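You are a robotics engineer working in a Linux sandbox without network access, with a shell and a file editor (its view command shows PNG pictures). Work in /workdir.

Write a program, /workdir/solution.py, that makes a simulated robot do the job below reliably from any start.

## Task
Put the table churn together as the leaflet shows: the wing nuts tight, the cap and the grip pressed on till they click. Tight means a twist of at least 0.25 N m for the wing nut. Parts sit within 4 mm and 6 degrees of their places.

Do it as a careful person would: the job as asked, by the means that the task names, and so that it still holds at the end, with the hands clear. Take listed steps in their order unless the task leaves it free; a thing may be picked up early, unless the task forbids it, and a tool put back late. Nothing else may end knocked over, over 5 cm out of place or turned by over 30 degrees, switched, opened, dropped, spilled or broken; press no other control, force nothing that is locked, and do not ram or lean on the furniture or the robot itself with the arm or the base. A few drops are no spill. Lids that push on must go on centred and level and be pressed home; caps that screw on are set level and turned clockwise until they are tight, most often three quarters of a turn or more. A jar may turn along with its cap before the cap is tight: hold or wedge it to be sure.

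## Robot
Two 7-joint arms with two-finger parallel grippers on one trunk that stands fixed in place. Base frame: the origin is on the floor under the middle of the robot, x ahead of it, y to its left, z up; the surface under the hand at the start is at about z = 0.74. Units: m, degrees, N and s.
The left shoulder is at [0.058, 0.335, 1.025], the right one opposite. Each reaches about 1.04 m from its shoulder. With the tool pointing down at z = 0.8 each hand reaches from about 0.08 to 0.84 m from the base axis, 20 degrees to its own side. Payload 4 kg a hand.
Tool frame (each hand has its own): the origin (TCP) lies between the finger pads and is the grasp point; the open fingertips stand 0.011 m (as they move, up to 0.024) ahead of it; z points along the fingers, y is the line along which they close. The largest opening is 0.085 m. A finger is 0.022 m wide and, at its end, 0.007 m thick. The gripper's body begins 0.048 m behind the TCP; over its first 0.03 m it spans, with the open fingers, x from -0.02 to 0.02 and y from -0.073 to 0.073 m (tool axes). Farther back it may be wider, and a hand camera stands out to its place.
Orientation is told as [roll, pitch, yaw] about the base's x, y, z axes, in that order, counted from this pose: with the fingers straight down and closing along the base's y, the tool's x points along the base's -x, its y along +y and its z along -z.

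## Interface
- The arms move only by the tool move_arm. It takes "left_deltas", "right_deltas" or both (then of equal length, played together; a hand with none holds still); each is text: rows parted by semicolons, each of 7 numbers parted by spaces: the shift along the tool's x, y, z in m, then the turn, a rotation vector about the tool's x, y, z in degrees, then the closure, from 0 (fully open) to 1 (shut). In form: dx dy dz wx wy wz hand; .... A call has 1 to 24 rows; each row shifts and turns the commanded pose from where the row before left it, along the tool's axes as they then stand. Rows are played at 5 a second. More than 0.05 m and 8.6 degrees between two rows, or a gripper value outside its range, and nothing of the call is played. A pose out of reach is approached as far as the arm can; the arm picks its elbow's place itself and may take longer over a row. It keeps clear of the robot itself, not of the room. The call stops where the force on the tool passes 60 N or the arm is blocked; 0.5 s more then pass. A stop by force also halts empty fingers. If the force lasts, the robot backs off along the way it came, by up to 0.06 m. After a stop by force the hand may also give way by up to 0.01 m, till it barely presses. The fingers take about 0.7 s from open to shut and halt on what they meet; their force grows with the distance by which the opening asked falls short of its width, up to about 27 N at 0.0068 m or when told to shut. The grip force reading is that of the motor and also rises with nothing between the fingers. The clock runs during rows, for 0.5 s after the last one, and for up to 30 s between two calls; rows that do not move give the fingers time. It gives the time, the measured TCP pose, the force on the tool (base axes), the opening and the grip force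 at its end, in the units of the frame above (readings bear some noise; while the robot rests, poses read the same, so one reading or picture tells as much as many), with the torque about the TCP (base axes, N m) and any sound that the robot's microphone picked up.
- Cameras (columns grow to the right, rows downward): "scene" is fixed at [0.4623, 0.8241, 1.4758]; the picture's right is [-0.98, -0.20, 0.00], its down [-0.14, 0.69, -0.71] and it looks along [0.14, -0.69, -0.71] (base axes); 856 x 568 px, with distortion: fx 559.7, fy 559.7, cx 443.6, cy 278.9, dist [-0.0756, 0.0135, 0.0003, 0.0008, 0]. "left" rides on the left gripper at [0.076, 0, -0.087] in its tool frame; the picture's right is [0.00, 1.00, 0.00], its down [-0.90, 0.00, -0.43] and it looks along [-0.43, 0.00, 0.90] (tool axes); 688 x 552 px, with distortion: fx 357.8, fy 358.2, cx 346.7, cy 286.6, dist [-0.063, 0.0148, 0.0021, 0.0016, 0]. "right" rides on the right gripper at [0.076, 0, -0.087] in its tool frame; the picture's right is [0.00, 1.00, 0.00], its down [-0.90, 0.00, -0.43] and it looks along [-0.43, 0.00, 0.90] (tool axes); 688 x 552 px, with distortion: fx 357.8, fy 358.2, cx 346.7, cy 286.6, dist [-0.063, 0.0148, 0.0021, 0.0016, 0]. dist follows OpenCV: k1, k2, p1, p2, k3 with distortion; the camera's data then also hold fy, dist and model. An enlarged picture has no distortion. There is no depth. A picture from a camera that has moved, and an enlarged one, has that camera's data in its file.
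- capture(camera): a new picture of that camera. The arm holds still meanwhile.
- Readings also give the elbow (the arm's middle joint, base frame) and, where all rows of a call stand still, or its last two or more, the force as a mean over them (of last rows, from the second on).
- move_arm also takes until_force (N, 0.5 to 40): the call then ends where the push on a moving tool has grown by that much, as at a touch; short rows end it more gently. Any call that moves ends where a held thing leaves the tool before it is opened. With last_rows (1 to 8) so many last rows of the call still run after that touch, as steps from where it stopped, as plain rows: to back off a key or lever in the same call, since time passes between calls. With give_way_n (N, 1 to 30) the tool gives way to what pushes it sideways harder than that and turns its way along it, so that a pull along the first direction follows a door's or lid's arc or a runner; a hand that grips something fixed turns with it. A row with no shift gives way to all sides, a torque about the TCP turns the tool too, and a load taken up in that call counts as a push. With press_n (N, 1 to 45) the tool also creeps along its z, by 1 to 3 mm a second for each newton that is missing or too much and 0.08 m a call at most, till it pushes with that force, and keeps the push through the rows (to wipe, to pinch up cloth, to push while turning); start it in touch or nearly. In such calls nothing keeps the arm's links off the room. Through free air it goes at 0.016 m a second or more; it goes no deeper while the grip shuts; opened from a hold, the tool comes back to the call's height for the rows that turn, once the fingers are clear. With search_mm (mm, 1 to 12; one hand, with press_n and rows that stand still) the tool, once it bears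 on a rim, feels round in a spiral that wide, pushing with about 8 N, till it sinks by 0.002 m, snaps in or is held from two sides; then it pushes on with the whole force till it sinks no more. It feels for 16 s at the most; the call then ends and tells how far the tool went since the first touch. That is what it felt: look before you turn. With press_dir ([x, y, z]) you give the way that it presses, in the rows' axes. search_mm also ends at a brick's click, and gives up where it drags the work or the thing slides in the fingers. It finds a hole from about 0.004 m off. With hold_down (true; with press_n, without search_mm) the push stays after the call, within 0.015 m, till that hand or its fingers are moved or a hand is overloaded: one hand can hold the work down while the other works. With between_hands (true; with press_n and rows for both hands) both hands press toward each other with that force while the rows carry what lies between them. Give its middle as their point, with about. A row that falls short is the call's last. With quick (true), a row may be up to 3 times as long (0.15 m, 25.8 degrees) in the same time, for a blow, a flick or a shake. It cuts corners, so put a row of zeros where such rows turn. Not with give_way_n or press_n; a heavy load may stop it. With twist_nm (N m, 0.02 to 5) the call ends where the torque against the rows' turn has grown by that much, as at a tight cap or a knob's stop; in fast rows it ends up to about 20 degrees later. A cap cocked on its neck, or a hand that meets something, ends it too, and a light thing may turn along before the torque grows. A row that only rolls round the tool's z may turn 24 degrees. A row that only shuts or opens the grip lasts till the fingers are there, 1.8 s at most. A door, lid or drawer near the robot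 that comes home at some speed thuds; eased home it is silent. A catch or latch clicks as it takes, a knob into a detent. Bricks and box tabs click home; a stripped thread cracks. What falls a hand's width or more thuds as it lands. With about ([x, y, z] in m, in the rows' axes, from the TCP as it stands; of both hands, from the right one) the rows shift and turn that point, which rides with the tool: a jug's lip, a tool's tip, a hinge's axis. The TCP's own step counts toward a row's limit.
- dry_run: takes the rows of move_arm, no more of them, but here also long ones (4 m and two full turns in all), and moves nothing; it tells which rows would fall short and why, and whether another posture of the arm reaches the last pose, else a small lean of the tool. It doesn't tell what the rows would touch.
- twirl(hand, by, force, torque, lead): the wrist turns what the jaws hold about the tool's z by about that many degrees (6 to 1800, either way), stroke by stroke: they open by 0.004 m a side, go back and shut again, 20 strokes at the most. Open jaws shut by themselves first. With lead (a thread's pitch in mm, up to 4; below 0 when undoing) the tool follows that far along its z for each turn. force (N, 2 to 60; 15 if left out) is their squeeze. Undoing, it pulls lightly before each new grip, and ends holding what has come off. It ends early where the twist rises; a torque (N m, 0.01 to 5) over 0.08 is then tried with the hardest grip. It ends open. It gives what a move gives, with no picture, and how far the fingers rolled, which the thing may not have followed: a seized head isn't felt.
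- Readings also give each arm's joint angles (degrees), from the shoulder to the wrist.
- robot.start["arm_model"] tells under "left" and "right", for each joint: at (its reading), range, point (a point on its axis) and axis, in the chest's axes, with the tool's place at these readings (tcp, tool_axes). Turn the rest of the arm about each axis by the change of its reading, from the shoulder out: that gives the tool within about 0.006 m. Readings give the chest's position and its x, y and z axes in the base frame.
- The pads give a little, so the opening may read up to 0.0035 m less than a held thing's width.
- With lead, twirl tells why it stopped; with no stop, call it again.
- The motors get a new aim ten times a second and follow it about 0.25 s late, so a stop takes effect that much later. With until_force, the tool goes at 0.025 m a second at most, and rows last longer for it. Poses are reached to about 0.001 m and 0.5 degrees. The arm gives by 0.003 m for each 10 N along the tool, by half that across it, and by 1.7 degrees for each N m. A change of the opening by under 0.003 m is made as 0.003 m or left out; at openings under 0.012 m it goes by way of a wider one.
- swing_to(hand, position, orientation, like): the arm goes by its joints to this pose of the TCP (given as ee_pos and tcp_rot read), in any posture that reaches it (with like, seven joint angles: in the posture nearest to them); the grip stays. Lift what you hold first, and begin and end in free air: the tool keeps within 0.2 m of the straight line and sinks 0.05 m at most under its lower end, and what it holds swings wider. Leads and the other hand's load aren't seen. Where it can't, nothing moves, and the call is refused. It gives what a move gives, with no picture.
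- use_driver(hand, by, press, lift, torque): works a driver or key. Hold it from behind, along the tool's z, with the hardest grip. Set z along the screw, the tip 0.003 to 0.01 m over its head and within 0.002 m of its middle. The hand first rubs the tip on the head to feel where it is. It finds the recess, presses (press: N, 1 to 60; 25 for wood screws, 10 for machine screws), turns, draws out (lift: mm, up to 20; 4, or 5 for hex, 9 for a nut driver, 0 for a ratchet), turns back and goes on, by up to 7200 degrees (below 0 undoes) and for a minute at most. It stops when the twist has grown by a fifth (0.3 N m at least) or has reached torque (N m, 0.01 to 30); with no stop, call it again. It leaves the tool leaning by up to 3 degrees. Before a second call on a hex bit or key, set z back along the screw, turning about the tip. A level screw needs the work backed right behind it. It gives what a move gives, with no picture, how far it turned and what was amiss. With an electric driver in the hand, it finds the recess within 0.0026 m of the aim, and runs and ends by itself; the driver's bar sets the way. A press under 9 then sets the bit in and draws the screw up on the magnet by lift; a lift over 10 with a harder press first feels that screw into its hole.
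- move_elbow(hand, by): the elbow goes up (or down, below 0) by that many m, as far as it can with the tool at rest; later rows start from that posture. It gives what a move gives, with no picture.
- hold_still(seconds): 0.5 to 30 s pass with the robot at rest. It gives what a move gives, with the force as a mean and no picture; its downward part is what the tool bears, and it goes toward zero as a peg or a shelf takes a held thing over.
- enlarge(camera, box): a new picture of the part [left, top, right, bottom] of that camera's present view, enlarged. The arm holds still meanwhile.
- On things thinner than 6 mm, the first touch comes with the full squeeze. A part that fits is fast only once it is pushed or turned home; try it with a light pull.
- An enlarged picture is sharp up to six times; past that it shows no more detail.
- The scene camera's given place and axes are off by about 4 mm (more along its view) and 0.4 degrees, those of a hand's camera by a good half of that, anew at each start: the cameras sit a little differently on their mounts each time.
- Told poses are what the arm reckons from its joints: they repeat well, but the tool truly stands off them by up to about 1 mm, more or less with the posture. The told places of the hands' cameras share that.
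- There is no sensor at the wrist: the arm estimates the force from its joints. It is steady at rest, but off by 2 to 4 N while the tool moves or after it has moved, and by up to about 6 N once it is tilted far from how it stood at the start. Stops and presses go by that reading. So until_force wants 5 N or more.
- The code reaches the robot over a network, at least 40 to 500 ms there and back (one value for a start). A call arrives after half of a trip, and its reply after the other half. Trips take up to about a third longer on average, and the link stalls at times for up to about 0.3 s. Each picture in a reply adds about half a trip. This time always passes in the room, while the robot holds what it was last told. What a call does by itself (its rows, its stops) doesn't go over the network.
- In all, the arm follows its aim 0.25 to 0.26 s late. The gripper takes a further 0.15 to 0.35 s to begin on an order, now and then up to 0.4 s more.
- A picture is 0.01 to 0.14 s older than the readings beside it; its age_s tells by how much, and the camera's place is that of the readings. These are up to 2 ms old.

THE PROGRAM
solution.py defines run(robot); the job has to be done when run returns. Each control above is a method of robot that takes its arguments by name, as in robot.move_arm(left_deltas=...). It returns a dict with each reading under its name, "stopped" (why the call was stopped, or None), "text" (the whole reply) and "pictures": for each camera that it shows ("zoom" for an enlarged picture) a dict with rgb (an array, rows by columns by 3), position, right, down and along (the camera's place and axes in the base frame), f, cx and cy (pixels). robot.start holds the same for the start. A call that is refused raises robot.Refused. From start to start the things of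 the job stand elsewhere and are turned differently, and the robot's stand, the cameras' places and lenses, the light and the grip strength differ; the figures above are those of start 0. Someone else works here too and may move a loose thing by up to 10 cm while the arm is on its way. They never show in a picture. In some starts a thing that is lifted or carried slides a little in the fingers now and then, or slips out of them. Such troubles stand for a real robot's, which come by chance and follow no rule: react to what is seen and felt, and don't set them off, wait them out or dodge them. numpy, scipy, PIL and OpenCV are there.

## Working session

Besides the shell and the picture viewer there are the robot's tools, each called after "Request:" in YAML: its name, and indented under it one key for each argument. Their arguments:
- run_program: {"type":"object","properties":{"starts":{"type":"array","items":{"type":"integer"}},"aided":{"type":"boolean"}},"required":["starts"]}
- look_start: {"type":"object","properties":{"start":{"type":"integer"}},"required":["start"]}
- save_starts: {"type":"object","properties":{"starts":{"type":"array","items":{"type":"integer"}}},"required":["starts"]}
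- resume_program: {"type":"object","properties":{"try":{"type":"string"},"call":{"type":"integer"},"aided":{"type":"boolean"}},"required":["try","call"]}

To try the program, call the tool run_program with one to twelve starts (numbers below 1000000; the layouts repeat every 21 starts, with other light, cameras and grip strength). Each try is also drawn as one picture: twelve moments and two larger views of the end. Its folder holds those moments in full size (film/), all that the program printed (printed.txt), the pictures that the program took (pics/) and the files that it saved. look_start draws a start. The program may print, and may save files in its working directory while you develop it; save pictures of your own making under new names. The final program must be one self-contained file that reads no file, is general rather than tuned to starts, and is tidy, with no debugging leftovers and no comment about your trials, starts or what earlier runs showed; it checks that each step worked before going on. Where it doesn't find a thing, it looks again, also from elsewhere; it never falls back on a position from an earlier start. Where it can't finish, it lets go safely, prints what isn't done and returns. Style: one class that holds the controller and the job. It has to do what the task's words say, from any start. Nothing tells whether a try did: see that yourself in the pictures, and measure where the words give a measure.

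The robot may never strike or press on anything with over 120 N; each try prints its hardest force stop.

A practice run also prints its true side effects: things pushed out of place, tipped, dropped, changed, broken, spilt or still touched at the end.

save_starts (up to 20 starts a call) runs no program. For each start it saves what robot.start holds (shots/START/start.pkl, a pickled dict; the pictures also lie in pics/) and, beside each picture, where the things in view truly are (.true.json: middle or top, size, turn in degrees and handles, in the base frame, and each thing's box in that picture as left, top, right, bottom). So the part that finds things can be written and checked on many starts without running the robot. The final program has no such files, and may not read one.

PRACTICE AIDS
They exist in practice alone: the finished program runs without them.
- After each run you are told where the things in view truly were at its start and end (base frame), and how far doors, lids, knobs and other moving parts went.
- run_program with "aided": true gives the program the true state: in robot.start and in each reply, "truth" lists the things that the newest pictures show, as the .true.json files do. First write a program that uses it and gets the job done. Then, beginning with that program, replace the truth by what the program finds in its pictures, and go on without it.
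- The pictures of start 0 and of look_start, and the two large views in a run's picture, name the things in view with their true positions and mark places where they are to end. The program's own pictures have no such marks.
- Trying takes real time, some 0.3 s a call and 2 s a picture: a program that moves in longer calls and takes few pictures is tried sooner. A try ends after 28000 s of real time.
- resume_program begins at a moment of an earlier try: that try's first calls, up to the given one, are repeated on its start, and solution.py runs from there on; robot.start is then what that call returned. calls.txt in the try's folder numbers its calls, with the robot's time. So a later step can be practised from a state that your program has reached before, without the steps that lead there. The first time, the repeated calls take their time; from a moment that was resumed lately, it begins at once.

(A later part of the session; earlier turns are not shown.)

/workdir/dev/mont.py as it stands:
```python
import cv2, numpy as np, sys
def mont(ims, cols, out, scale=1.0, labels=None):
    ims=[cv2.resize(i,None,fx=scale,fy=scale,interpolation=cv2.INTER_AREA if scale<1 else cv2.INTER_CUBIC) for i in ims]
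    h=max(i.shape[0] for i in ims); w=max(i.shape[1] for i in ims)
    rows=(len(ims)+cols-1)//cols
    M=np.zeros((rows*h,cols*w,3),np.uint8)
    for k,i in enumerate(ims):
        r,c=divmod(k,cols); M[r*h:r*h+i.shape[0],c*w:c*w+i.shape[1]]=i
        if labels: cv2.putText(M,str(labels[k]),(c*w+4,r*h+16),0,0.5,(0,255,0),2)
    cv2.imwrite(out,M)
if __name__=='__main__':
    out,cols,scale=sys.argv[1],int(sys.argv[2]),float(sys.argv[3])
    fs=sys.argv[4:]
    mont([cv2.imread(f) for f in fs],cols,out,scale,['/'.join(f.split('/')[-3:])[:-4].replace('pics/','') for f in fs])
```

View /workdir/view/a.png

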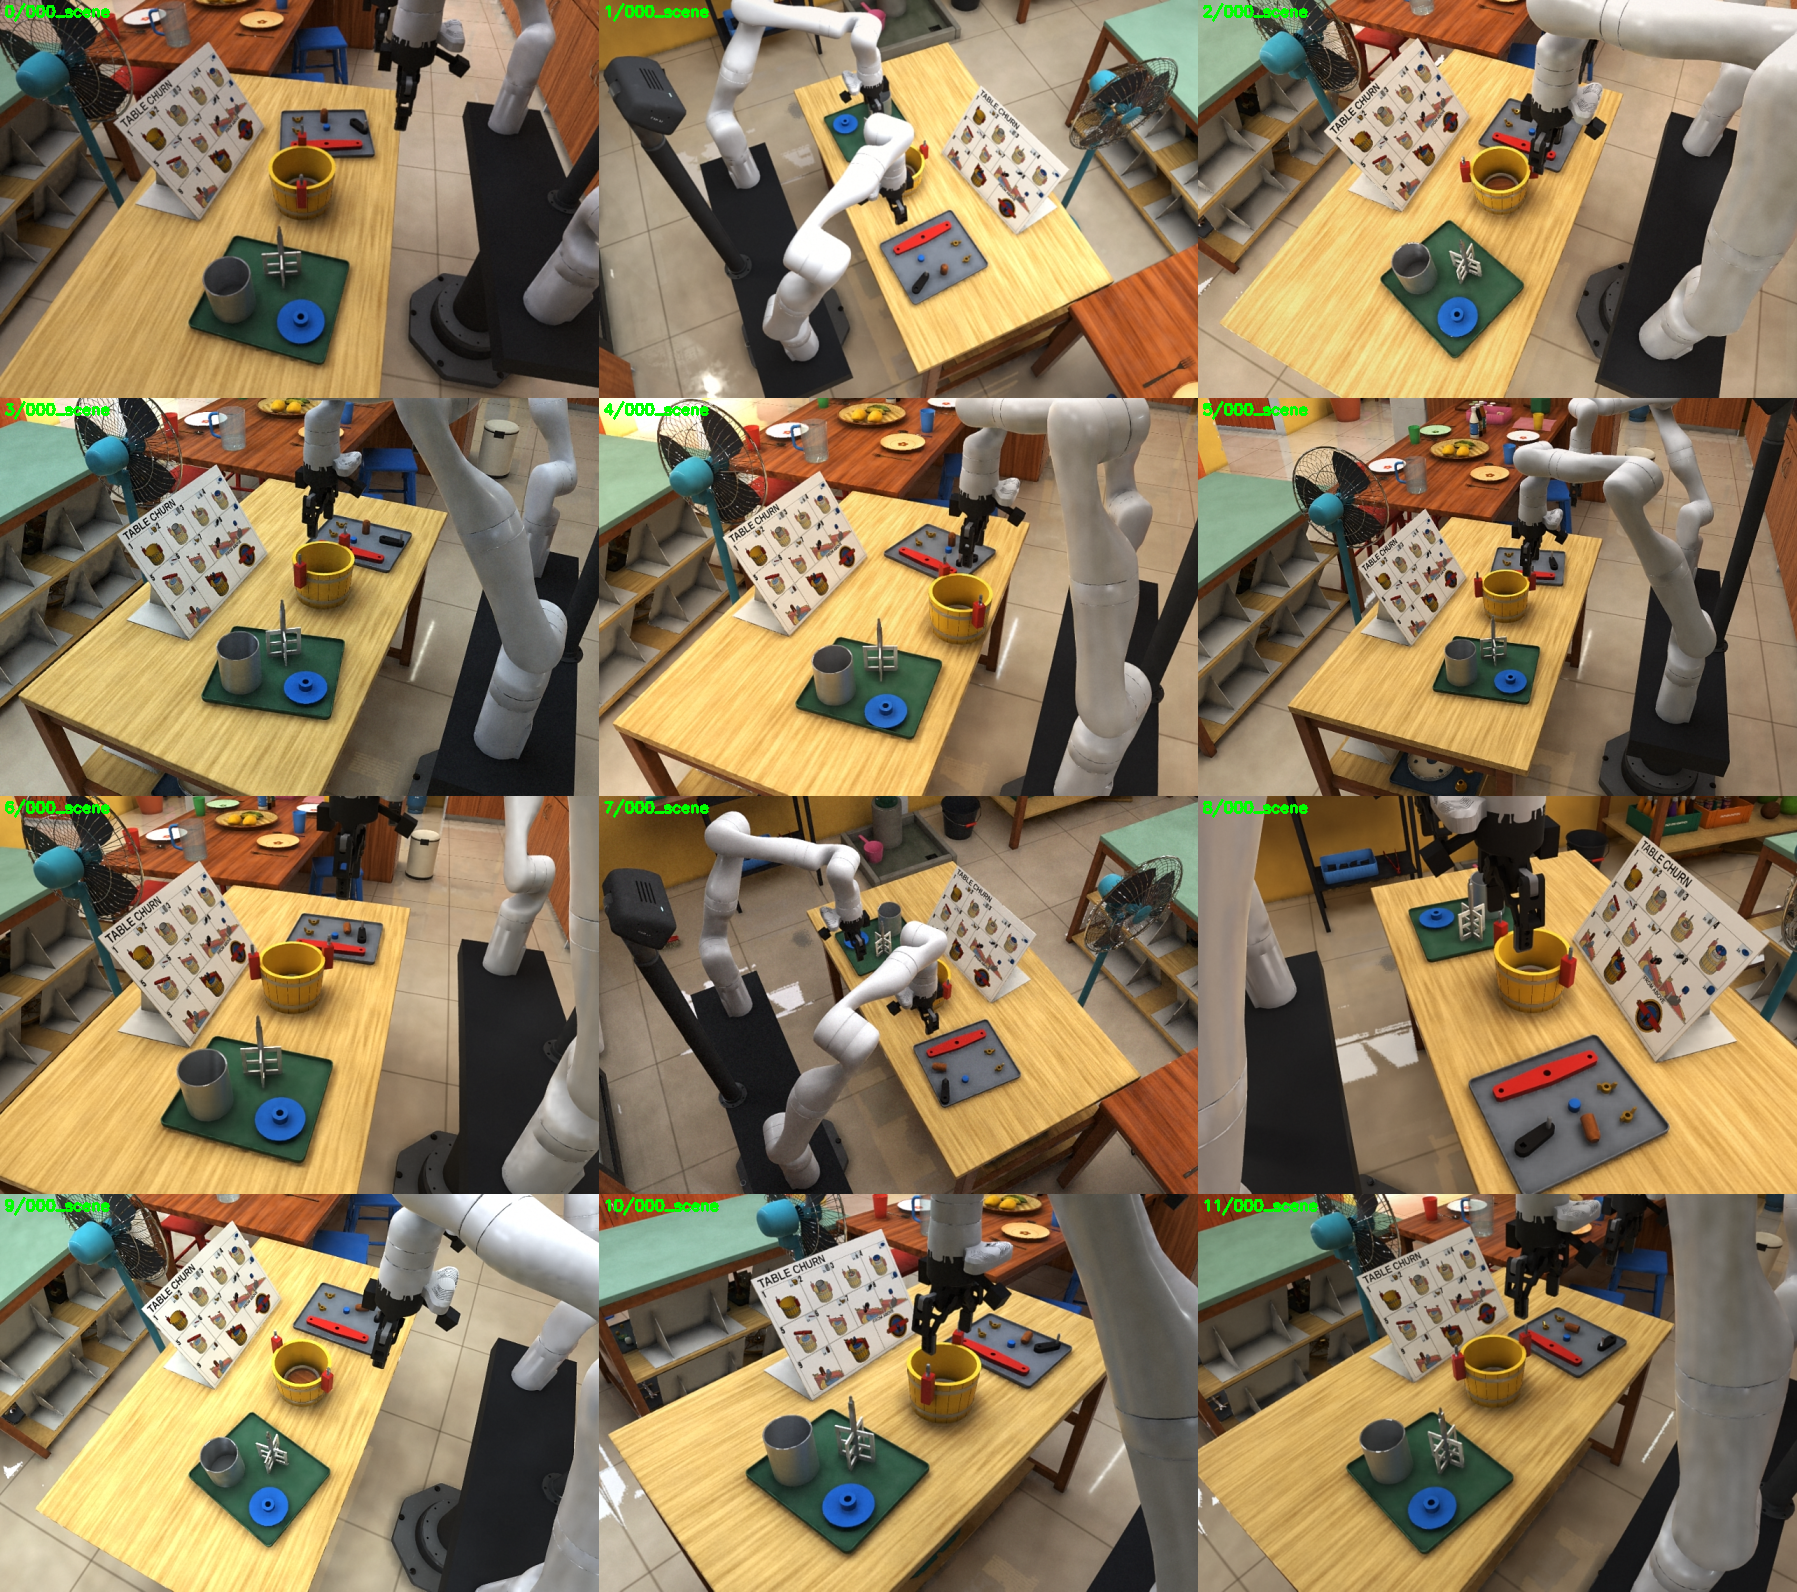

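View /workdir/view/b.png

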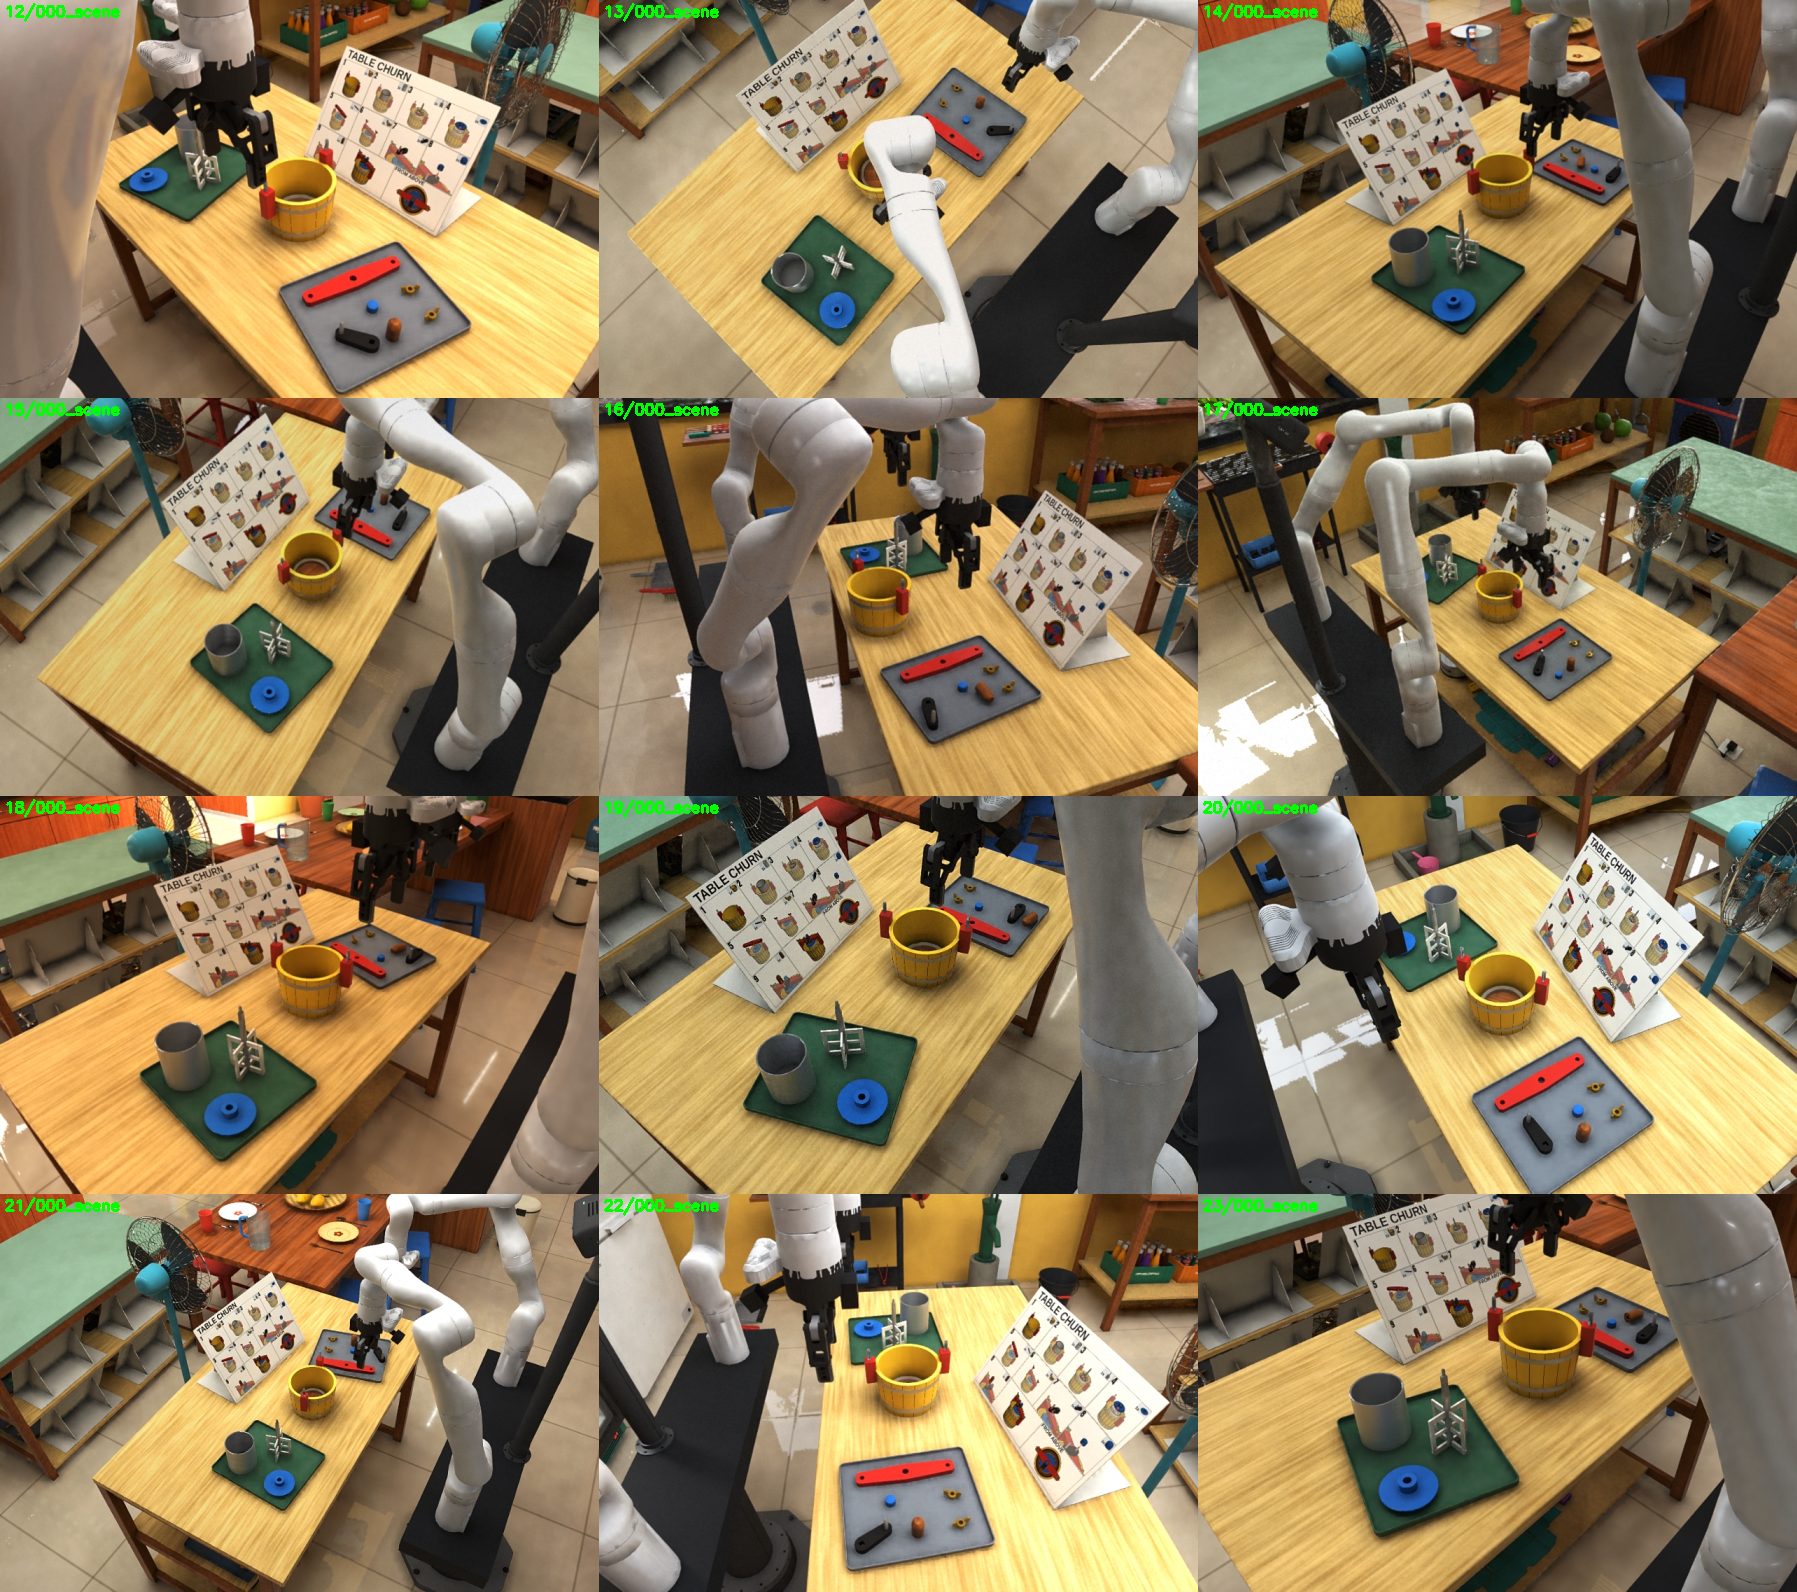

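```bash
cd /workdir; cat > solution.py <<'E'
import cv2
def run(robot):
    def z(name, cam, box):
        r = robot.enlarge(camera=cam, box=box)
        p = r['pictures']['zoom']
        print(name, p['rgb'].shape, {k: v for k, v in p.items() if k != 'rgb'})
        cv2.imwrite(name + '.png', p['rgb'][..., ::-1])
        return r
    r = z('leaf', 'scene', [425, 55, 725, 345])
    print(r['text'])
    z('leaf_a', 'scene', [435, 70, 595, 200])
    z('leaf_b', 'scene', [560, 110, 720, 250])
    z('leaf_c', 'scene', [425, 150, 585, 290])
    z('leaf_d', 'scene', [530, 190, 690, 340])
    z('tray', 'scene', [400, 340, 680, 560])
    z('tub', 'scene', [350, 200, 500, 350])
E
python3 - <<'E'
import json
for s in range(0,21):
    th={}
    for c in ('scene','left','right'):
        for t in json.load(open(f'shots/{s}/pics/000_{c}.true.json'))['things']:
            th[(t['name'],tuple(t['centre']))]=t
    print(s,' | '.join(f"{t['name'].replace('wing nut','nut').split()[-1][:5]} {t['centre'][0]:.2f},{t['centre'][1]:.2f} y{t['yaw']:.0f}"+(f" T{t['tilt']}" if t['tilt'] else '') for k,t in sorted(th.items())))
E
```

```text
0 crank 0.52,-0.21 y134 | lid 0.56,0.47 y-94 | tub 0.63,0.13 y102 | tray 0.62,-0.17 y-77 | can 0.70,0.45 y-94 | dashe 0.62,0.36 y-74 | bridg 0.60,-0.10 y13 | cap 0.62,-0.19 y-96 | nut 0.70,-0.15 y-7 | nut 0.72,-0.21 y23 | grip 0.64,-0.23 y-77
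1 crank 0.46,-0.29 y31 | lid 0.47,0.41 y-87 | tub 0.56,0.10 y-174 | tray 0.54,-0.22 y-85 | can 0.61,0.42 y-87 | tray 0.55,0.37 y-87 | dashe 0.55,0.32 y-67 | bridg 0.54,-0.15 y5 | cap 0.50,-0.21 y-162 | nut 0.63,-0.21 y-15 | nut 0.63,-0.28 y15 | grip 0.55,-0.29 y-85
2 crank 0.49,-0.18 y-84 | lid 0.51,0.47 y-109 | tub 0.57,0.10 y-152 | tray 0.57,-0.16 y-92 | can 0.65,0.42 y-109 | tray 0.56,0.40 y-109 | dashe 0.54,0.35 y-89 | bridg 0.57,-0.09 y-2 | cap 0.57,-0.16 y-92 | nut 0.65,-0.23 y8 | nut 0.66,-0.16 y-22 | grip 0.55,-0.22 y-3 T90
3 crank 0.46,-0.30 y177 | lid 0.46,0.36 y-77 | tub 0.56,0.02 y74 | tray 0.56,-0.27 y-92 | can 0.60,0.39 y-77 | tray 0.55,0.33 y-77 | dashe 0.55,0.28 y-57 | leafl 0.88,0.12 y-90 | bridg 0.56,-0.20 y-2 | cap 0.57,-0.26 y26 | nut 0.64,-0.33 y8 | nut 0.64,-0.27 y-22 | grip 0.56,-0.33 y-92
4 crank 0.48,-0.36 y53 | lid 0.48,0.28 y-172 | tub 0.42,-0.06 y-45 | tray 0.57,-0.38 y-107 | can 0.61,0.26 y-87 | tray 0.55,0.21 y-87 | dashe 0.54,0.16 y-67 | bridg 0.59,-0.31 y-17 | cap 0.55,-0.40 y-171 | nut 0.64,-0.46 y-7 | nut 0.66,-0.40 y-37 | grip 0.56,-0.44 y-107
5 crank 0.55,-0.31 y-66 | lid 0.52,0.36 y-84 | tub 0.64,0.02 y30 | tray 0.63,-0.27 y-80 | can 0.66,0.37 y-84 | tray 0.60,0.32 y-84 | dashe 0.60,0.27 y-64 | bridg 0.62,-0.20 y10 | cap 0.63,-0.27 y-80 | nut 0.72,-0.25 y-10 | nut 0.73,-0.32 y20 | grip 0.63,-0.33 y145 T90
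6 crank 0.47,-0.37 y-81 | lid 0.51,0.33 y-90 | tub 0.60,-0.03 y-150 | tray 0.56,-0.34 y-89 | can 0.65,0.33 y-90 | tray 0.58,0.29 y-90 | dashe 0.58,0.24 y-70 | bridg 0.55,-0.28 y1 | cap 0.56,-0.34 y-89 | nut 0.64,-0.34 y-19 | nut 0.64,-0.41 y11 | grip 0.53,-0.39 y170 T90
7 crank 0.54,-0.29 y59 | lid 0.56,0.42 y-89 | tub 0.67,0.07 y-72 | tray 0.66,-0.23 y-94 | can 0.70,0.42 y-89 | tray 0.63,0.38 y-89 | dashe 0.63,0.33 y-69 | bridg 0.66,-0.16 y-4 | cap 0.62,-0.29 y-19 | nut 0.74,-0.30 y6 | nut 0.74,-0.24 y-24 | grip 0.57,-0.21 y-141 T90
8 crank 0.46,-0.22 y16 | lid 0.48,0.47 y-91 | tub 0.60,0.13 y116 | tray 0.53,-0.17 y-87 | can 0.62,0.47 y-91 | dashe 0.55,0.37 y-71 | bridg 0.53,-0.10 y3 | cap 0.55,-0.18 y98 | nut 0.62,-0.17 y-17 | nut 0.62,-0.24 y13 | grip 0.55,-0.24 y-2 T90
9 crank 0.54,-0.39 y67 | lid 0.60,0.33 y-105 | tub 0.67,-0.03 y162 | tray 0.66,-0.34 y-92 | can 0.74,0.29 y-105 | dashe 0.64,0.21 y-85 | bridg 0.66,-0.27 y-2 | cap 0.66,-0.36 y-55 | nut 0.74,-0.41 y8 | nut 0.74,-0.34 y-22 | grip 0.62,-0.39 y106 T90
10 crank 0.55,-0.33 y-120 | lid 0.55,0.38 y-84 | tub 0.62,0.04 y109 | tray 0.64,-0.26 y-89 | can 0.70,0.39 y-84 | tray 0.63,0.34 y-84 | dashe 0.63,0.29 y-64 | bridg 0.64,-0.19 y1 | cap 0.63,-0.28 y135 | nut 0.72,-0.26 y-19 | nut 0.72,-0.33 y11 | grip 0.61,-0.32 y173 T90
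11 crank 0.46,-0.29 y83 | lid 0.48,0.42 y-97 | tub 0.61,0.06 y66 | tray 0.57,-0.24 y-99 | can 0.63,0.40 y-97 | tray 0.55,0.36 y-97 | dashe 0.54,0.32 y-77 | bridg 0.58,-0.17 y-9 | cap 0.57,-0.24 y-99 | nut 0.65,-0.32 y1 | nut 0.66,-0.25 y-29 | grip 0.59,-0.29 y88 T90
12 crank 0.50,-0.38 y116 | lid 0.47,0.27 y-74 | tub 0.65,-0.08 y5 | tray 0.57,-0.36 y-107 | can 0.62,0.29 y-76 | tray 0.56,0.23 y-76 | dashe 0.57,0.18 y-56 | bridg 0.59,-0.29 y-17 | cap 0.57,-0.36 y-107 | nut 0.64,-0.45 y-7 | nut 0.66,-0.38 y-37 | grip 0.56,-0.42 y-107
13 crank 0.46,-0.32 y-136 | lid 0.45,0.37 y-85 | tub 0.62,0.02 y39 | tray 0.55,-0.28 y-86 | can 0.59,0.38 y-85 | tray 0.53,0.33 y-85 | dashe 0.52,0.28 y-65 | bridg 0.55,-0.21 y4 | cap 0.55,-0.28 y-86 | nut 0.64,-0.27 y-16 | nut 0.64,-0.34 y14 | grip 0.56,-0.34 y-86
14 crank 0.44,-0.25 y-87 | lid 0.48,0.42 y-11 | tub 0.63,0.05 y73 | tray 0.53,-0.23 y-95 | can 0.62,0.40 y-88 | tray 0.56,0.35 y-88 | dashe 0.55,0.30 y-68 | bridg 0.53,-0.16 y-5 | cap 0.50,-0.24 y-164 | nut 0.60,-0.31 y5 | nut 0.61,-0.24 y-25 | grip 0.55,-0.24 y-174 T90
15 crank 0.45,-0.24 y-88 | lid 0.50,0.42 y-101 | tub 0.58,0.07 y-112 | tray 0.54,-0.23 y-96 | can 0.64,0.39 y-101 | dashe 0.55,0.32 y-81 | bridg 0.55,-0.16 y-6 | cap 0.55,-0.24 y70 | nut 0.61,-0.30 y4 | nut 0.62,-0.23 y-26 | grip 0.53,-0.29 y-96
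16 crank 0.39,-0.34 y-98 | lid 0.42,0.35 y-86 | tub 0.38,0.02 y-67 | tray 0.49,-0.27 y-79 | can 0.56,0.36 y-86 | tray 0.50,0.31 y-86 | dashe 0.50,0.26 y-66 | bridg 0.47,-0.20 y11 | cap 0.49,-0.29 y32 | nut 0.57,-0.26 y-9 | nut 0.58,-0.32 y21 | grip 0.53,-0.33 y17 T90
17 crank 0.46,-0.36 y32 | lid 0.43,0.27 y-77 | tub 0.55,-0.07 y90 | tray 0.53,-0.37 y-92 | can 0.57,0.30 y-77 | tray 0.51,0.24 y-77 | dashe 0.52,0.19 y-57 | leafl 0.81,-0.01 y-91 | bridg 0.53,-0.30 y-2 | cap 0.48,-0.43 y125 | nut 0.61,-0.44 y8 | nut 0.61,-0.37 y-22 | grip 0.53,-0.43 y-92
18 crank 0.53,-0.24 y90 | lid 0.53,0.47 y-94 | tub 0.64,0.10 y13 | tray 0.64,-0.19 y-103 | can 0.67,0.46 y-94 | dashe 0.59,0.37 y-74 | bridg 0.65,-0.12 y-13 | cap 0.60,-0.17 y-136 | nut 0.70,-0.27 y-3 | nut 0.72,-0.21 y-33 | grip 0.59,-0.24 y140 T90
19 crank 0.48,-0.37 y90 | lid 0.48,0.31 y-71 | tub 0.58,-0.07 y-161 | tray 0.56,-0.33 y-91 | can 0.61,0.35 y-71 | tray 0.56,0.29 y-71 | dashe 0.57,0.24 y-51 | bridg 0.56,-0.26 y-1 | cap 0.58,-0.33 y32 | nut 0.64,-0.40 y9 | nut 0.64,-0.33 y-21 | grip 0.44,-0.35 y147 T90
20 crank 0.59,-0.34 y91 | lid 0.58,0.30 y-84 | tub 0.70,-0.04 y126 | can 0.72,0.31 y-84 | tray 0.66,0.26 y-84 | dashe 0.66,0.21 y-64 | bridg 0.66,-0.25 y0 | cap 0.68,-0.34 y-172 | nut 0.74,-0.39 y10 | nut 0.74,-0.32 y-20 | grip 0.66,-0.39 y-90
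```

Request:
run_program:
  starts: [12]
  aided: true

```text
start 12: the program ran to its end; ended at 2 s after 7 calls; force stops 0; side effects: none; picture: runs/003_start12/film.png
truly, at the start (base frame, m): churn tub middle [0.646, -0.082, 0.825], turned 5.0 degrees; cream can middle [0.621, 0.29, 0.796], turned -76.0 degrees; dasher middle [0.571, 0.18, 0.826], turned -56.0 degrees; can lid middle [0.466, 0.274, 0.757], turned -74.0 degrees; red bridge middle [0.595, -0.29, 0.751], turned -17.0 degrees; black crank middle [0.502, -0.384, 0.766], turned 116.0 degrees; wing nut middle [0.656, -0.382, 0.754], turned -37.0 degrees; wing nut middle [0.636, -0.445, 0.754], turned -7.0 degrees; shaft cap middle [0.574, -0.357, 0.752], turned -107.0 degrees; wooden grip middle [0.555, -0.421, 0.767], turned -107.0 degrees; cream can tray middle [0.564, 0.23, 0.747], turned -76.0 degrees; crank tray middle [0.574, -0.357, 0.747], turned -107.0 degrees
truly, at the end (base frame, m): churn tub middle [0.646, -0.082, 0.825], turned 5.0 degrees; cream can middle [0.621, 0.29, 0.796], turned -76.0 degrees; dasher middle [0.571, 0.18, 0.826], turned -56.0 degrees; can lid middle [0.466, 0.274, 0.757], turned -74.0 degrees; red bridge middle [0.595, -0.29, 0.751], turned -17.0 degrees; black crank middle [0.502, -0.384, 0.766], turned 116.0 degrees; wing nut middle [0.656, -0.382, 0.754], turned -37.0 degrees; wing nut middle [0.636, -0.445, 0.754], turned -7.0 degrees; shaft cap middle [0.574, -0.357, 0.752], turned -107.0 degrees; wooden grip middle [0.555, -0.421, 0.767], turned -107.0 degrees; cream can tray middle [0.564, 0.23, 0.747], turned -76.0 degrees; crank tray middle [0.574, -0.357, 0.747], turned -107.0 degrees
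leaf (569, 856, 3) {'position': array([ 0.1265, -0.654 ,  1.4598]), 'right': array([ 0.7209, -0.693 ,  0.    ]), 'down': array([-0.4484, -0.4665, -0.7624]), 'along': array([ 0.5284,  0.5497, -0.647 ]), 'f': 1280.4, 'cx': 169.8, 'cy': 439.6, 'age_s': 0.049}
1.92 times; it has an f, cx and cy of its own
leaf_a (569, 856, 3) {'position': array([ 0.1265, -0.654 ,  1.4598]), 'right': array([ 0.7209, -0.693 ,  0.    ]), 'down': array([-0.4484, -0.4665, -0.7624]), 'along': array([ 0.5284,  0.5497, -0.647 ]), 'f': 2862.2, 'cx': 117.9, 'cy': 907.7, 'age_s': 0.052}
leaf_b (569, 856, 3) {'position': array([ 0.1265, -0.654 ,  1.4598]), 'right': array([ 0.7209, -0.693 ,  0.    ]), 'down': array([-0.4484, -0.4665, -0.7624]), 'along': array([ 0.5284,  0.5497, -0.647 ]), 'f': 2650.2, 'cx': -363.3, 'cy': 683.6, 'age_s': 0.027}
leaf_c (569, 856, 3) {'position': array([ 0.1265, -0.654 ,  1.4598]), 'right': array([ 0.7209, -0.693 ,  0.    ]), 'down': array([-0.4484, -0.4665, -0.7624]), 'along': array([ 0.5284,  0.5497, -0.647 ]), 'f': 2689.7, 'cx': 178.6, 'cy': 523.6, 'age_s': 0.04}
leaf_d (569, 856, 3) {'position': array([ 0.1265, -0.654 ,  1.4598]), 'right': array([ 0.7209, -0.693 ,  0.    ]), 'down': array([-0.4484, -0.4665, -0.7624]), 'along': array([ 0.5284,  0.5497, -0.647 ]), 'f': 2498.8, 'cx': -201.5, 'cy': 337.2, 'age_s': 0.052}
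tray (569, 856, 3) {'position': array([ 0.1265, -0.654 ,  1.4598]), 'right': array([ 0.7209, -0.693 ,  0.    ]), 'down': array([-0.4484, -0.4665, -0.7624]), 'along': array([ 0.5284,  0.5497, -0.647 ]), 'f': 1674.5, 'cx': 180.0, 'cy': -153.8, 'age_s': 0.031}
tub (569, 856, 3) {'position': array([ 0.1265, -0.654 ,  1.4598]), 'right': array([ 0.7209, -0.693 ,  0.    ]), 'down': array([-0.4484, -0.4665, -0.7624]), 'along': array([ 0.5284,  0.5497, -0.647 ]), 'f': 2517.7, 'cx': 498.5, 'cy': 299.0, 'age_s': 0.033}
```

```bash
cd /workdir; find runs -type f | head -50; cat runs/003_start12/calls.txt; python3 dev/mont.py view/a.png 2 1 runs/003_start12/leaf_?.png
```

```text
runs/003_start12/leaf_a.png
runs/003_start12/film/01_0s.png
runs/003_start12/film/03_0s.png
runs/003_start12/film/07_2s.png
runs/003_start12/film/06_2s.png
runs/003_start12/film/09_2s.png
runs/003_start12/film/02_0s.png
runs/003_start12/film/00_0s.png
runs/003_start12/film/04_0s.png
runs/003_start12/film/05_0s.png
runs/003_start12/film/10_2s.png
runs/003_start12/film/11_2s.png
runs/003_start12/film/08_2s.png
runs/003_start12/tray.png
runs/003_start12/calls.txt
runs/003_start12/leaf.png
runs/003_start12/solution.py
runs/003_start12/leaf_b.png
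runs/003_start12/leaf_d.png
runs/003_start12/tub.png
runs/003_start12/printed.txt
runs/003_start12/leaf_c.png
runs/003_start12/pics/007_zoom.json
runs/003_start12/pics/004_zoom.png
runs/003_start12/pics/000_scene.png
runs/003_start12/pics/003_zoom.json
runs/003_start12/pics/005_zoom.png
runs/003_start12/pics/000_left.json
runs/003_start12/pics/000_left.png
runs/003_start12/pics/002_zoom.json
runs/003_start12/pics/000_scene.json
runs/003_start12/pics/007_zoom.png
runs/003_start12/pics/000_right.png
runs/003_start12/pics/001_zoom.png
runs/003_start12/pics/001_zoom.json
runs/003_start12/pics/006_zoom.json
runs/003_start12/pics/006_zoom.png
runs/003_start12/pics/004_zoom.json
runs/003_start12/pics/003_zoom.png
runs/003_start12/pics/002_zoom.png
runs/003_start12/pics/005_zoom.json
runs/003_start12/pics/000_right.json
runs/003_start12/film.png
1 0.2 s enlarge
2 0.4 s enlarge
3 0.7 s enlarge
4 1.0 s enlarge
5 1.3 s enlarge
6 1.6 s enlarge
7 1.9 s enlarge
```

View /workdir/view/a.png

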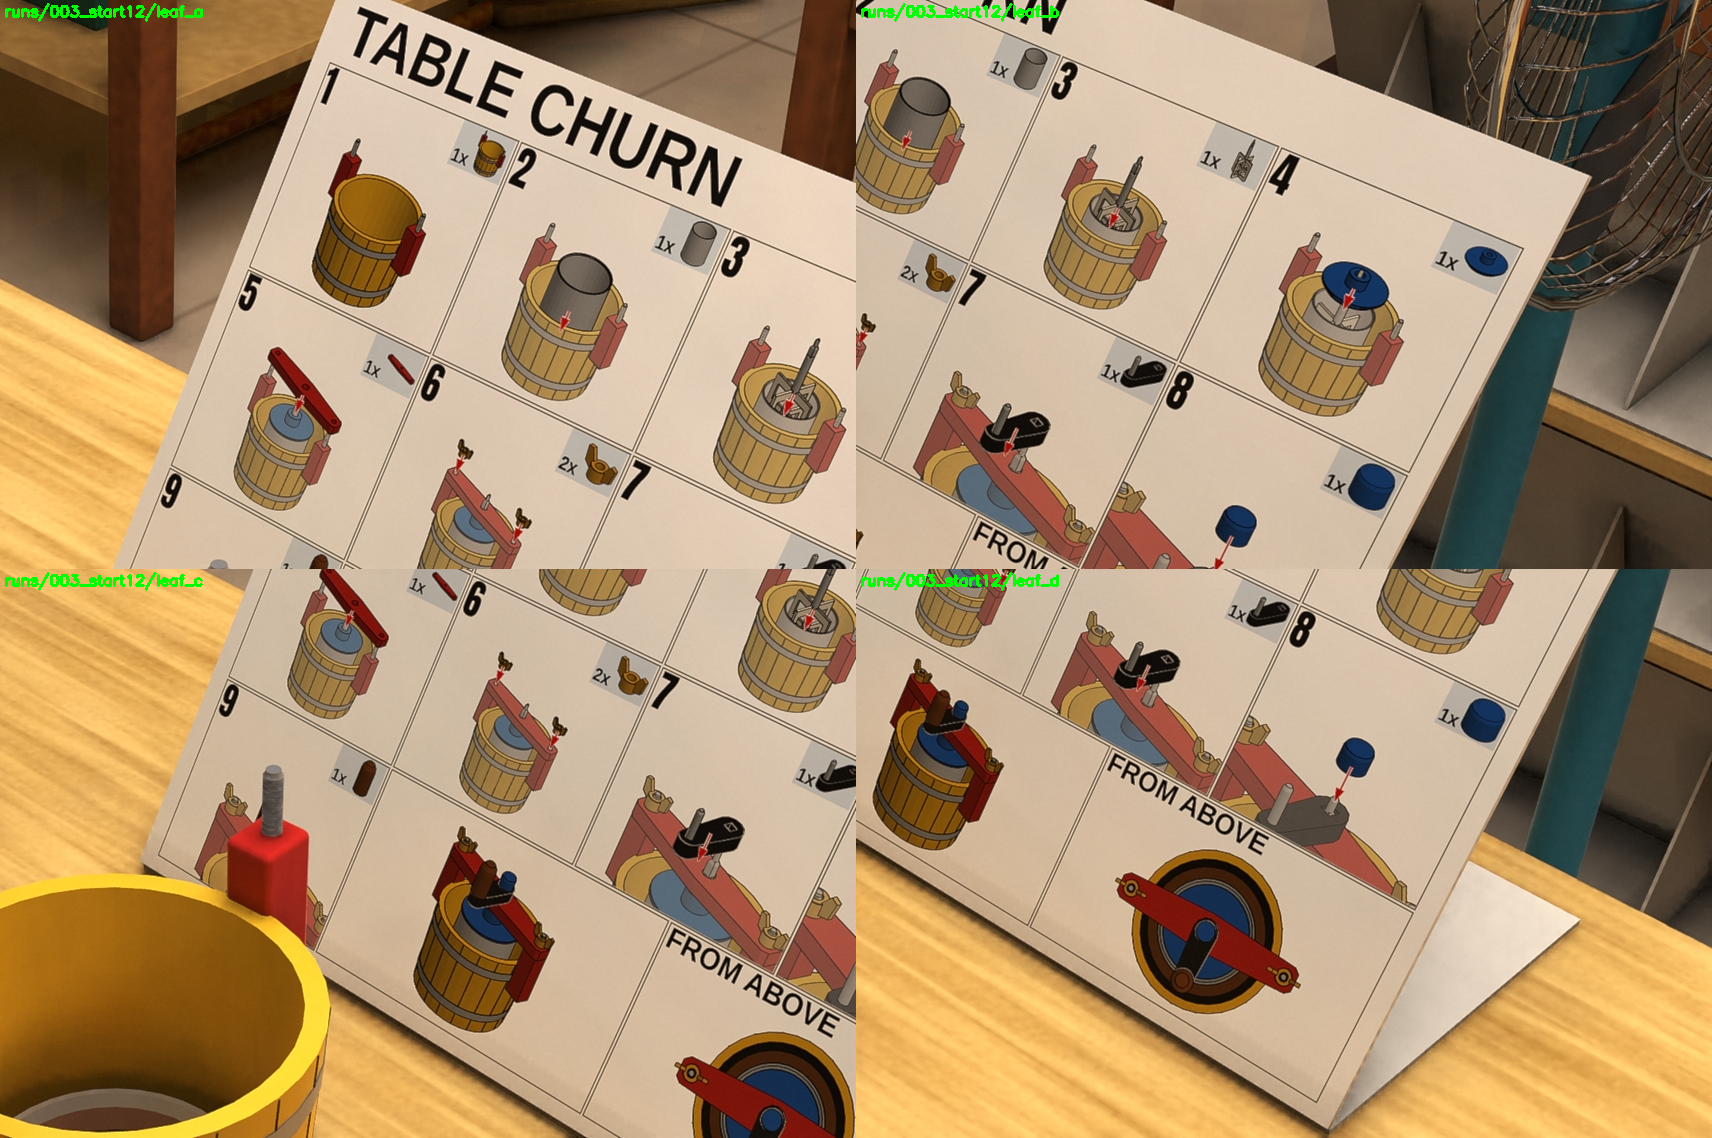

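```bash
cd /workdir; python3 dev/mont.py view/a.png 2 1 runs/003_start12/tray.png runs/003_start12/tub.png
```

```text
(no output)
```

View /workdir/view/a.png

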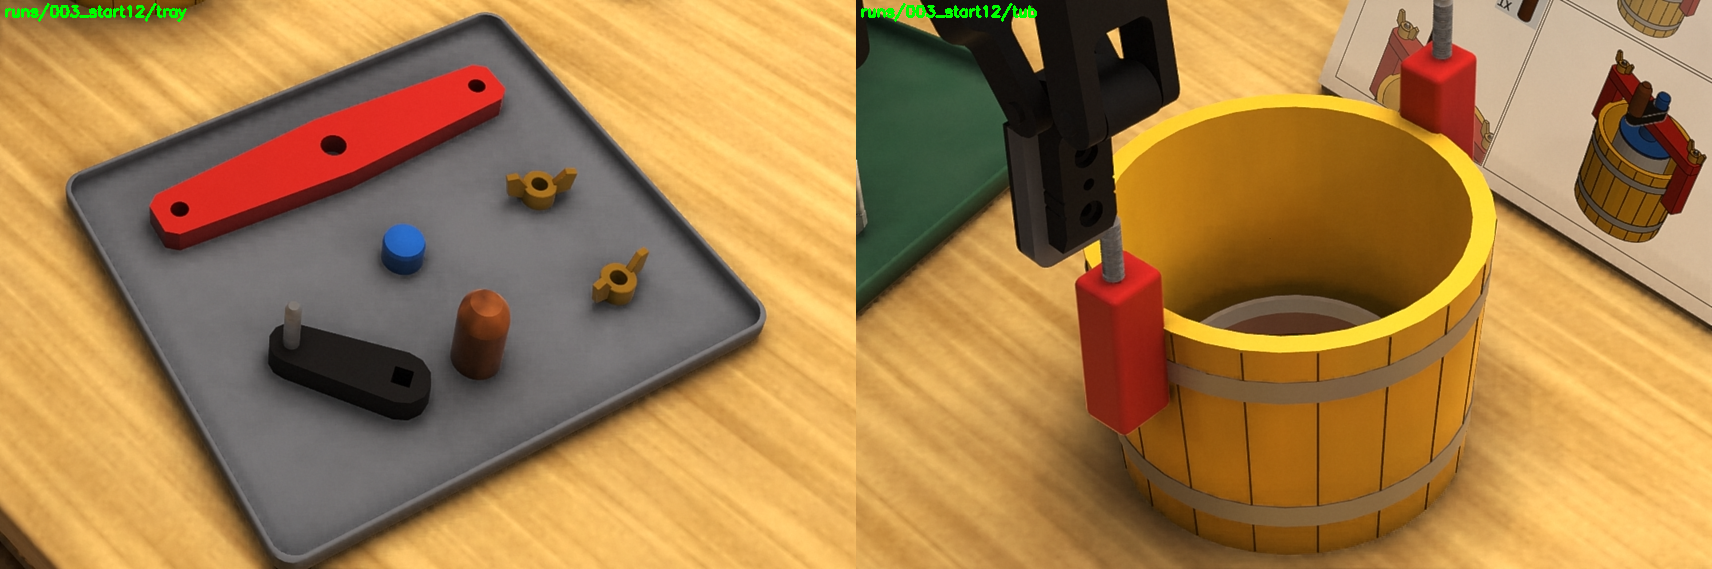

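Request:
look_start:
  start: 8

```text
clock: 0.0
left_ee_pos: [0.4275, 0.1691, 1.1114]
left_tcp_rot: [-0.1, -0.1, 0.0]
left_contact_force: [0.0, 0.0, 0.0]
left_moment: [0.0, 0.0, 0.0]
left_opening: 0.0851
left_finger_force: 0.0
left_joint angles: [-13.1, 18.2, -51.7, 79.8, 14.2, 88.6, 142.5]
left_elbow: [0.1819, 0.366, 1.4257]
right_ee_pos: [0.4432, -0.1216, 1.1237]
right_tcp_rot: [0.0, 0.0, 0.0]
right_contact_force: [0.0, 0.0, 0.0]
right_moment: [0.0, 0.0, 0.0]
right_opening: 0.0851
right_finger_force: 0.1
right_joint angles: [6.4, 19.9, -33.7, 71.3, 10.9, 91.8, 141.9]
right_elbow: [0.2, -0.3212, 1.4221]
chest position: [-0.0001, -0.0, 1.0247]
chest axes: [[1.0, 0.0, 0.0], [0.0, 1.0, 0.0], [0.0, 0.0, 1.0]]
pictures: runs/004_start8/pics/000_scene.png, runs/004_start8/pics/000_right.png, runs/004_start8/pics/000_left.png
```

```bash
cd /workdir; cat > dev/base.py <<'E'
import json, pickle
import cv2
import numpy as np
from scipy.spatial.transform import Rotation as Rot
np.set_printoptions(precision=4, suppress=True, linewidth=160)
DOWN = np.diag([-1.0, 1.0, -1.0])
def ori(yaw, pitch=0.0, roll=0.0):
    return Rot.from_euler('xyz', [roll, pitch, yaw], degrees=True).as_matrix() @ DOWN
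class B:
    def __init__(s, robot):
        s.r = robot; s.last = dict(robot.start); s.clo = {'left': 0.0, 'right': 0.0}; s.n = 0
        s.truth = {}
        s.upd(robot.start)
    def upd(s, r):
        for k, v in r.items():
            if k not in ('pictures',): s.last[k] = v
        if 'truth' in r:
            tt = r['truth']
            if isinstance(tt, dict): tt = tt.get('things', tt)
            s.rawtruth = tt
        return r
    def pose(s, h):
        r = s.last[h + '_tcp_rot']
        return np.array(s.last[h + '_ee_pos']), ori(r[2], r[1], r[0])
    def rows(s, p0, R0, p1, R1, clo, step=0.04, turn=8.0):
        rv = Rot.from_matrix(R0.T @ R1).as_rotvec()
        n = int(max(1, np.ceil(np.linalg.norm(p1 - p0) / step), np.ceil(np.degrees(np.linalg.norm(rv)) / turn)))
        out = []
        for i in range(n):
            R = R0 @ Rot.from_rotvec(rv * i / n).as_matrix()
            out.append(list(R.T @ (p1 - p0) / n) + list(np.degrees(rv) / n) + [clo])
        return out
    def play(s, h, rows, **k):
        for i in range(0, len(rows), 24):
            t = '; '.join(' '.join('%.5f' % v for v in row) for row in rows[i:i + 24])
            r = s.upd(s.r.move_arm(**{h + '_deltas': t}, **k))
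            if r['stopped']:
                print('STOP', r['stopped']); break
        return r
    def goto(s, h, p, R=None, step=0.04, **k):
        p0, R0 = s.pose(h)
        R = R0 if R is None else R
        return s.play(h, s.rows(p0, R0, np.array(p, float), R, s.clo[h], step), **k)
    def grip(s, h, c):
        s.clo[h] = c
        return s.play(h, [[0, 0, 0, 0, 0, 0, c]])
    def show(s, h, tag=''):
        L = s.last
        print(tag, 't', L['clock'], 'p', L[h + '_ee_pos'], 'r', L[h + '_tcp_rot'], 'F', L[h + '_contact_force'], 'M', L[h + '_moment'], 'o', L[h + '_opening'], L[h + '_finger_force'], 'J', L[h + '_joint angles'])
    def cap(s, cam):
        return s.upd(s.r.capture(camera=cam))['pictures'][cam]
    def zoom(s, cam, P, half, name=None):
        if cam == 'scene': c = s.r.start['pictures']['scene'] if 'scene' in s.r.start['pictures'] else s.cap('scene')
        else:
            p, R = s.pose(cam)
            c = dict(position=p + R @ [0.076, 0, -0.087], right=R @ [0, 1, 0], down=R @ [-0.902, 0, -0.4315], along=R @ [-0.4315, 0, 0.902], f=s.f.get(cam, 357.8), cx=346, cy=280)
        d = np.array(P) - c['position']; z = d @ c['along']
        u = c['cx'] + c['f'] * (d @ c['right']) / z; v = c['cy'] + c['f'] * (d @ c['down']) / z
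        w = c['f'] * half / z
        r = s.upd(s.r.enlarge(camera=cam, box=[int(u - w), int(v - 0.8 * w), int(u + w), int(v + 0.8 * w)]))
        pic = r['pictures']['zoom']
        if name: cv2.imwrite(name + '.png', pic['rgb'][..., ::-1]); pickle.dump(pic, open(name + '.pkl', 'wb'))
        return pic
    f = {}
    def aim(s, h, P, dist, yaw, pitch):
        R = ori(yaw, pitch)
        cam = np.array(P) - dist * (R @ [-0.4315, 0, 0.902])
        return s.goto(h, cam - R @ [0.076, 0, -0.087], R)
E
cat > dev/e1.py <<'E'
def run(robot):
    b = B(robot)
    print(robot.start['truth'])
    T = {}
    for t in b.rawtruth: T.setdefault(t['name'], t)
    tub = np.array(T['churn tub']['centre']); can = np.array(T['cream can']['centre']); da = np.array(T['dasher']['centre']); lid = np.array(T['can lid']['centre'])
    r = b.aim('left', tub + [0, 0, -0.07], 0.34, 0, 25); print(r['text']); print(r.keys(), r['pictures'].keys())
    b.zoom('left', tub + [0, 0, -0.07], 0.1, 'tub_in')
    b.aim('left', tub + [0, 0, -0.07], 0.34, 0, 5); b.show('left')
    b.zoom('left', tub + [0, 0, -0.07], 0.1, 'tub_in2')
    b.aim('left', can + [0, 0, -0.05], 0.34, 0, 25); b.show('left')
    b.zoom('left', can + [0, 0, -0.05], 0.07, 'can_in')
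    b.aim('left', can + [0, 0, -0.05], 0.34, 0, 10); b.show('left')
    b.zoom('left', can + [0, 0, -0.05], 0.07, 'can_in2')
    b.aim('left', da + [0, 0, 0.0], 0.3, 0, 25); b.show('left')
    b.zoom('left', da + [0, 0, 0.0], 0.06, 'da_top')
    b.aim('left', da + [0, 0, 0.0], 0.27, 0, -35); b.show('left')
    b.zoom('left', da + [0, 0, 0.0], 0.11, 'da_side')
    b.zoom('left', da + [0, 0, 0.065], 0.03, 'da_tip')
    b.zoom('left', da + [0, 0, -0.065], 0.05, 'da_foot')
    b.aim('left', lid, 0.27, 0, -45); b.show('left')
    b.zoom('left', lid, 0.06, 'lid_side')
    for n, k in (('black crank', 0.05), ('wing nut', 0.03), ('shaft cap', 0.03), ('wooden grip', 0.035)):
        P = np.array(T[n]['centre'])
        b.aim('right', P, 0.2, 0, 0); b.show('right')
        b.zoom('right', P, k, n.split()[-1] + '_a')
    P = np.array(T['wooden grip']['centre'])
    b.aim('right', P, 0.22, 0, -35); b.show('right')
    for n, k in (('black crank', 0.05), ('wing nut', 0.03), ('shaft cap', 0.03), ('wooden grip', 0.035)):
        b.zoom('right', np.array(T[n]['centre']), k, n.split()[-1] + '_b')
    b.cap('right')
E
cat dev/base.py dev/e1.py > solution.py
```

```text
(no output)
```

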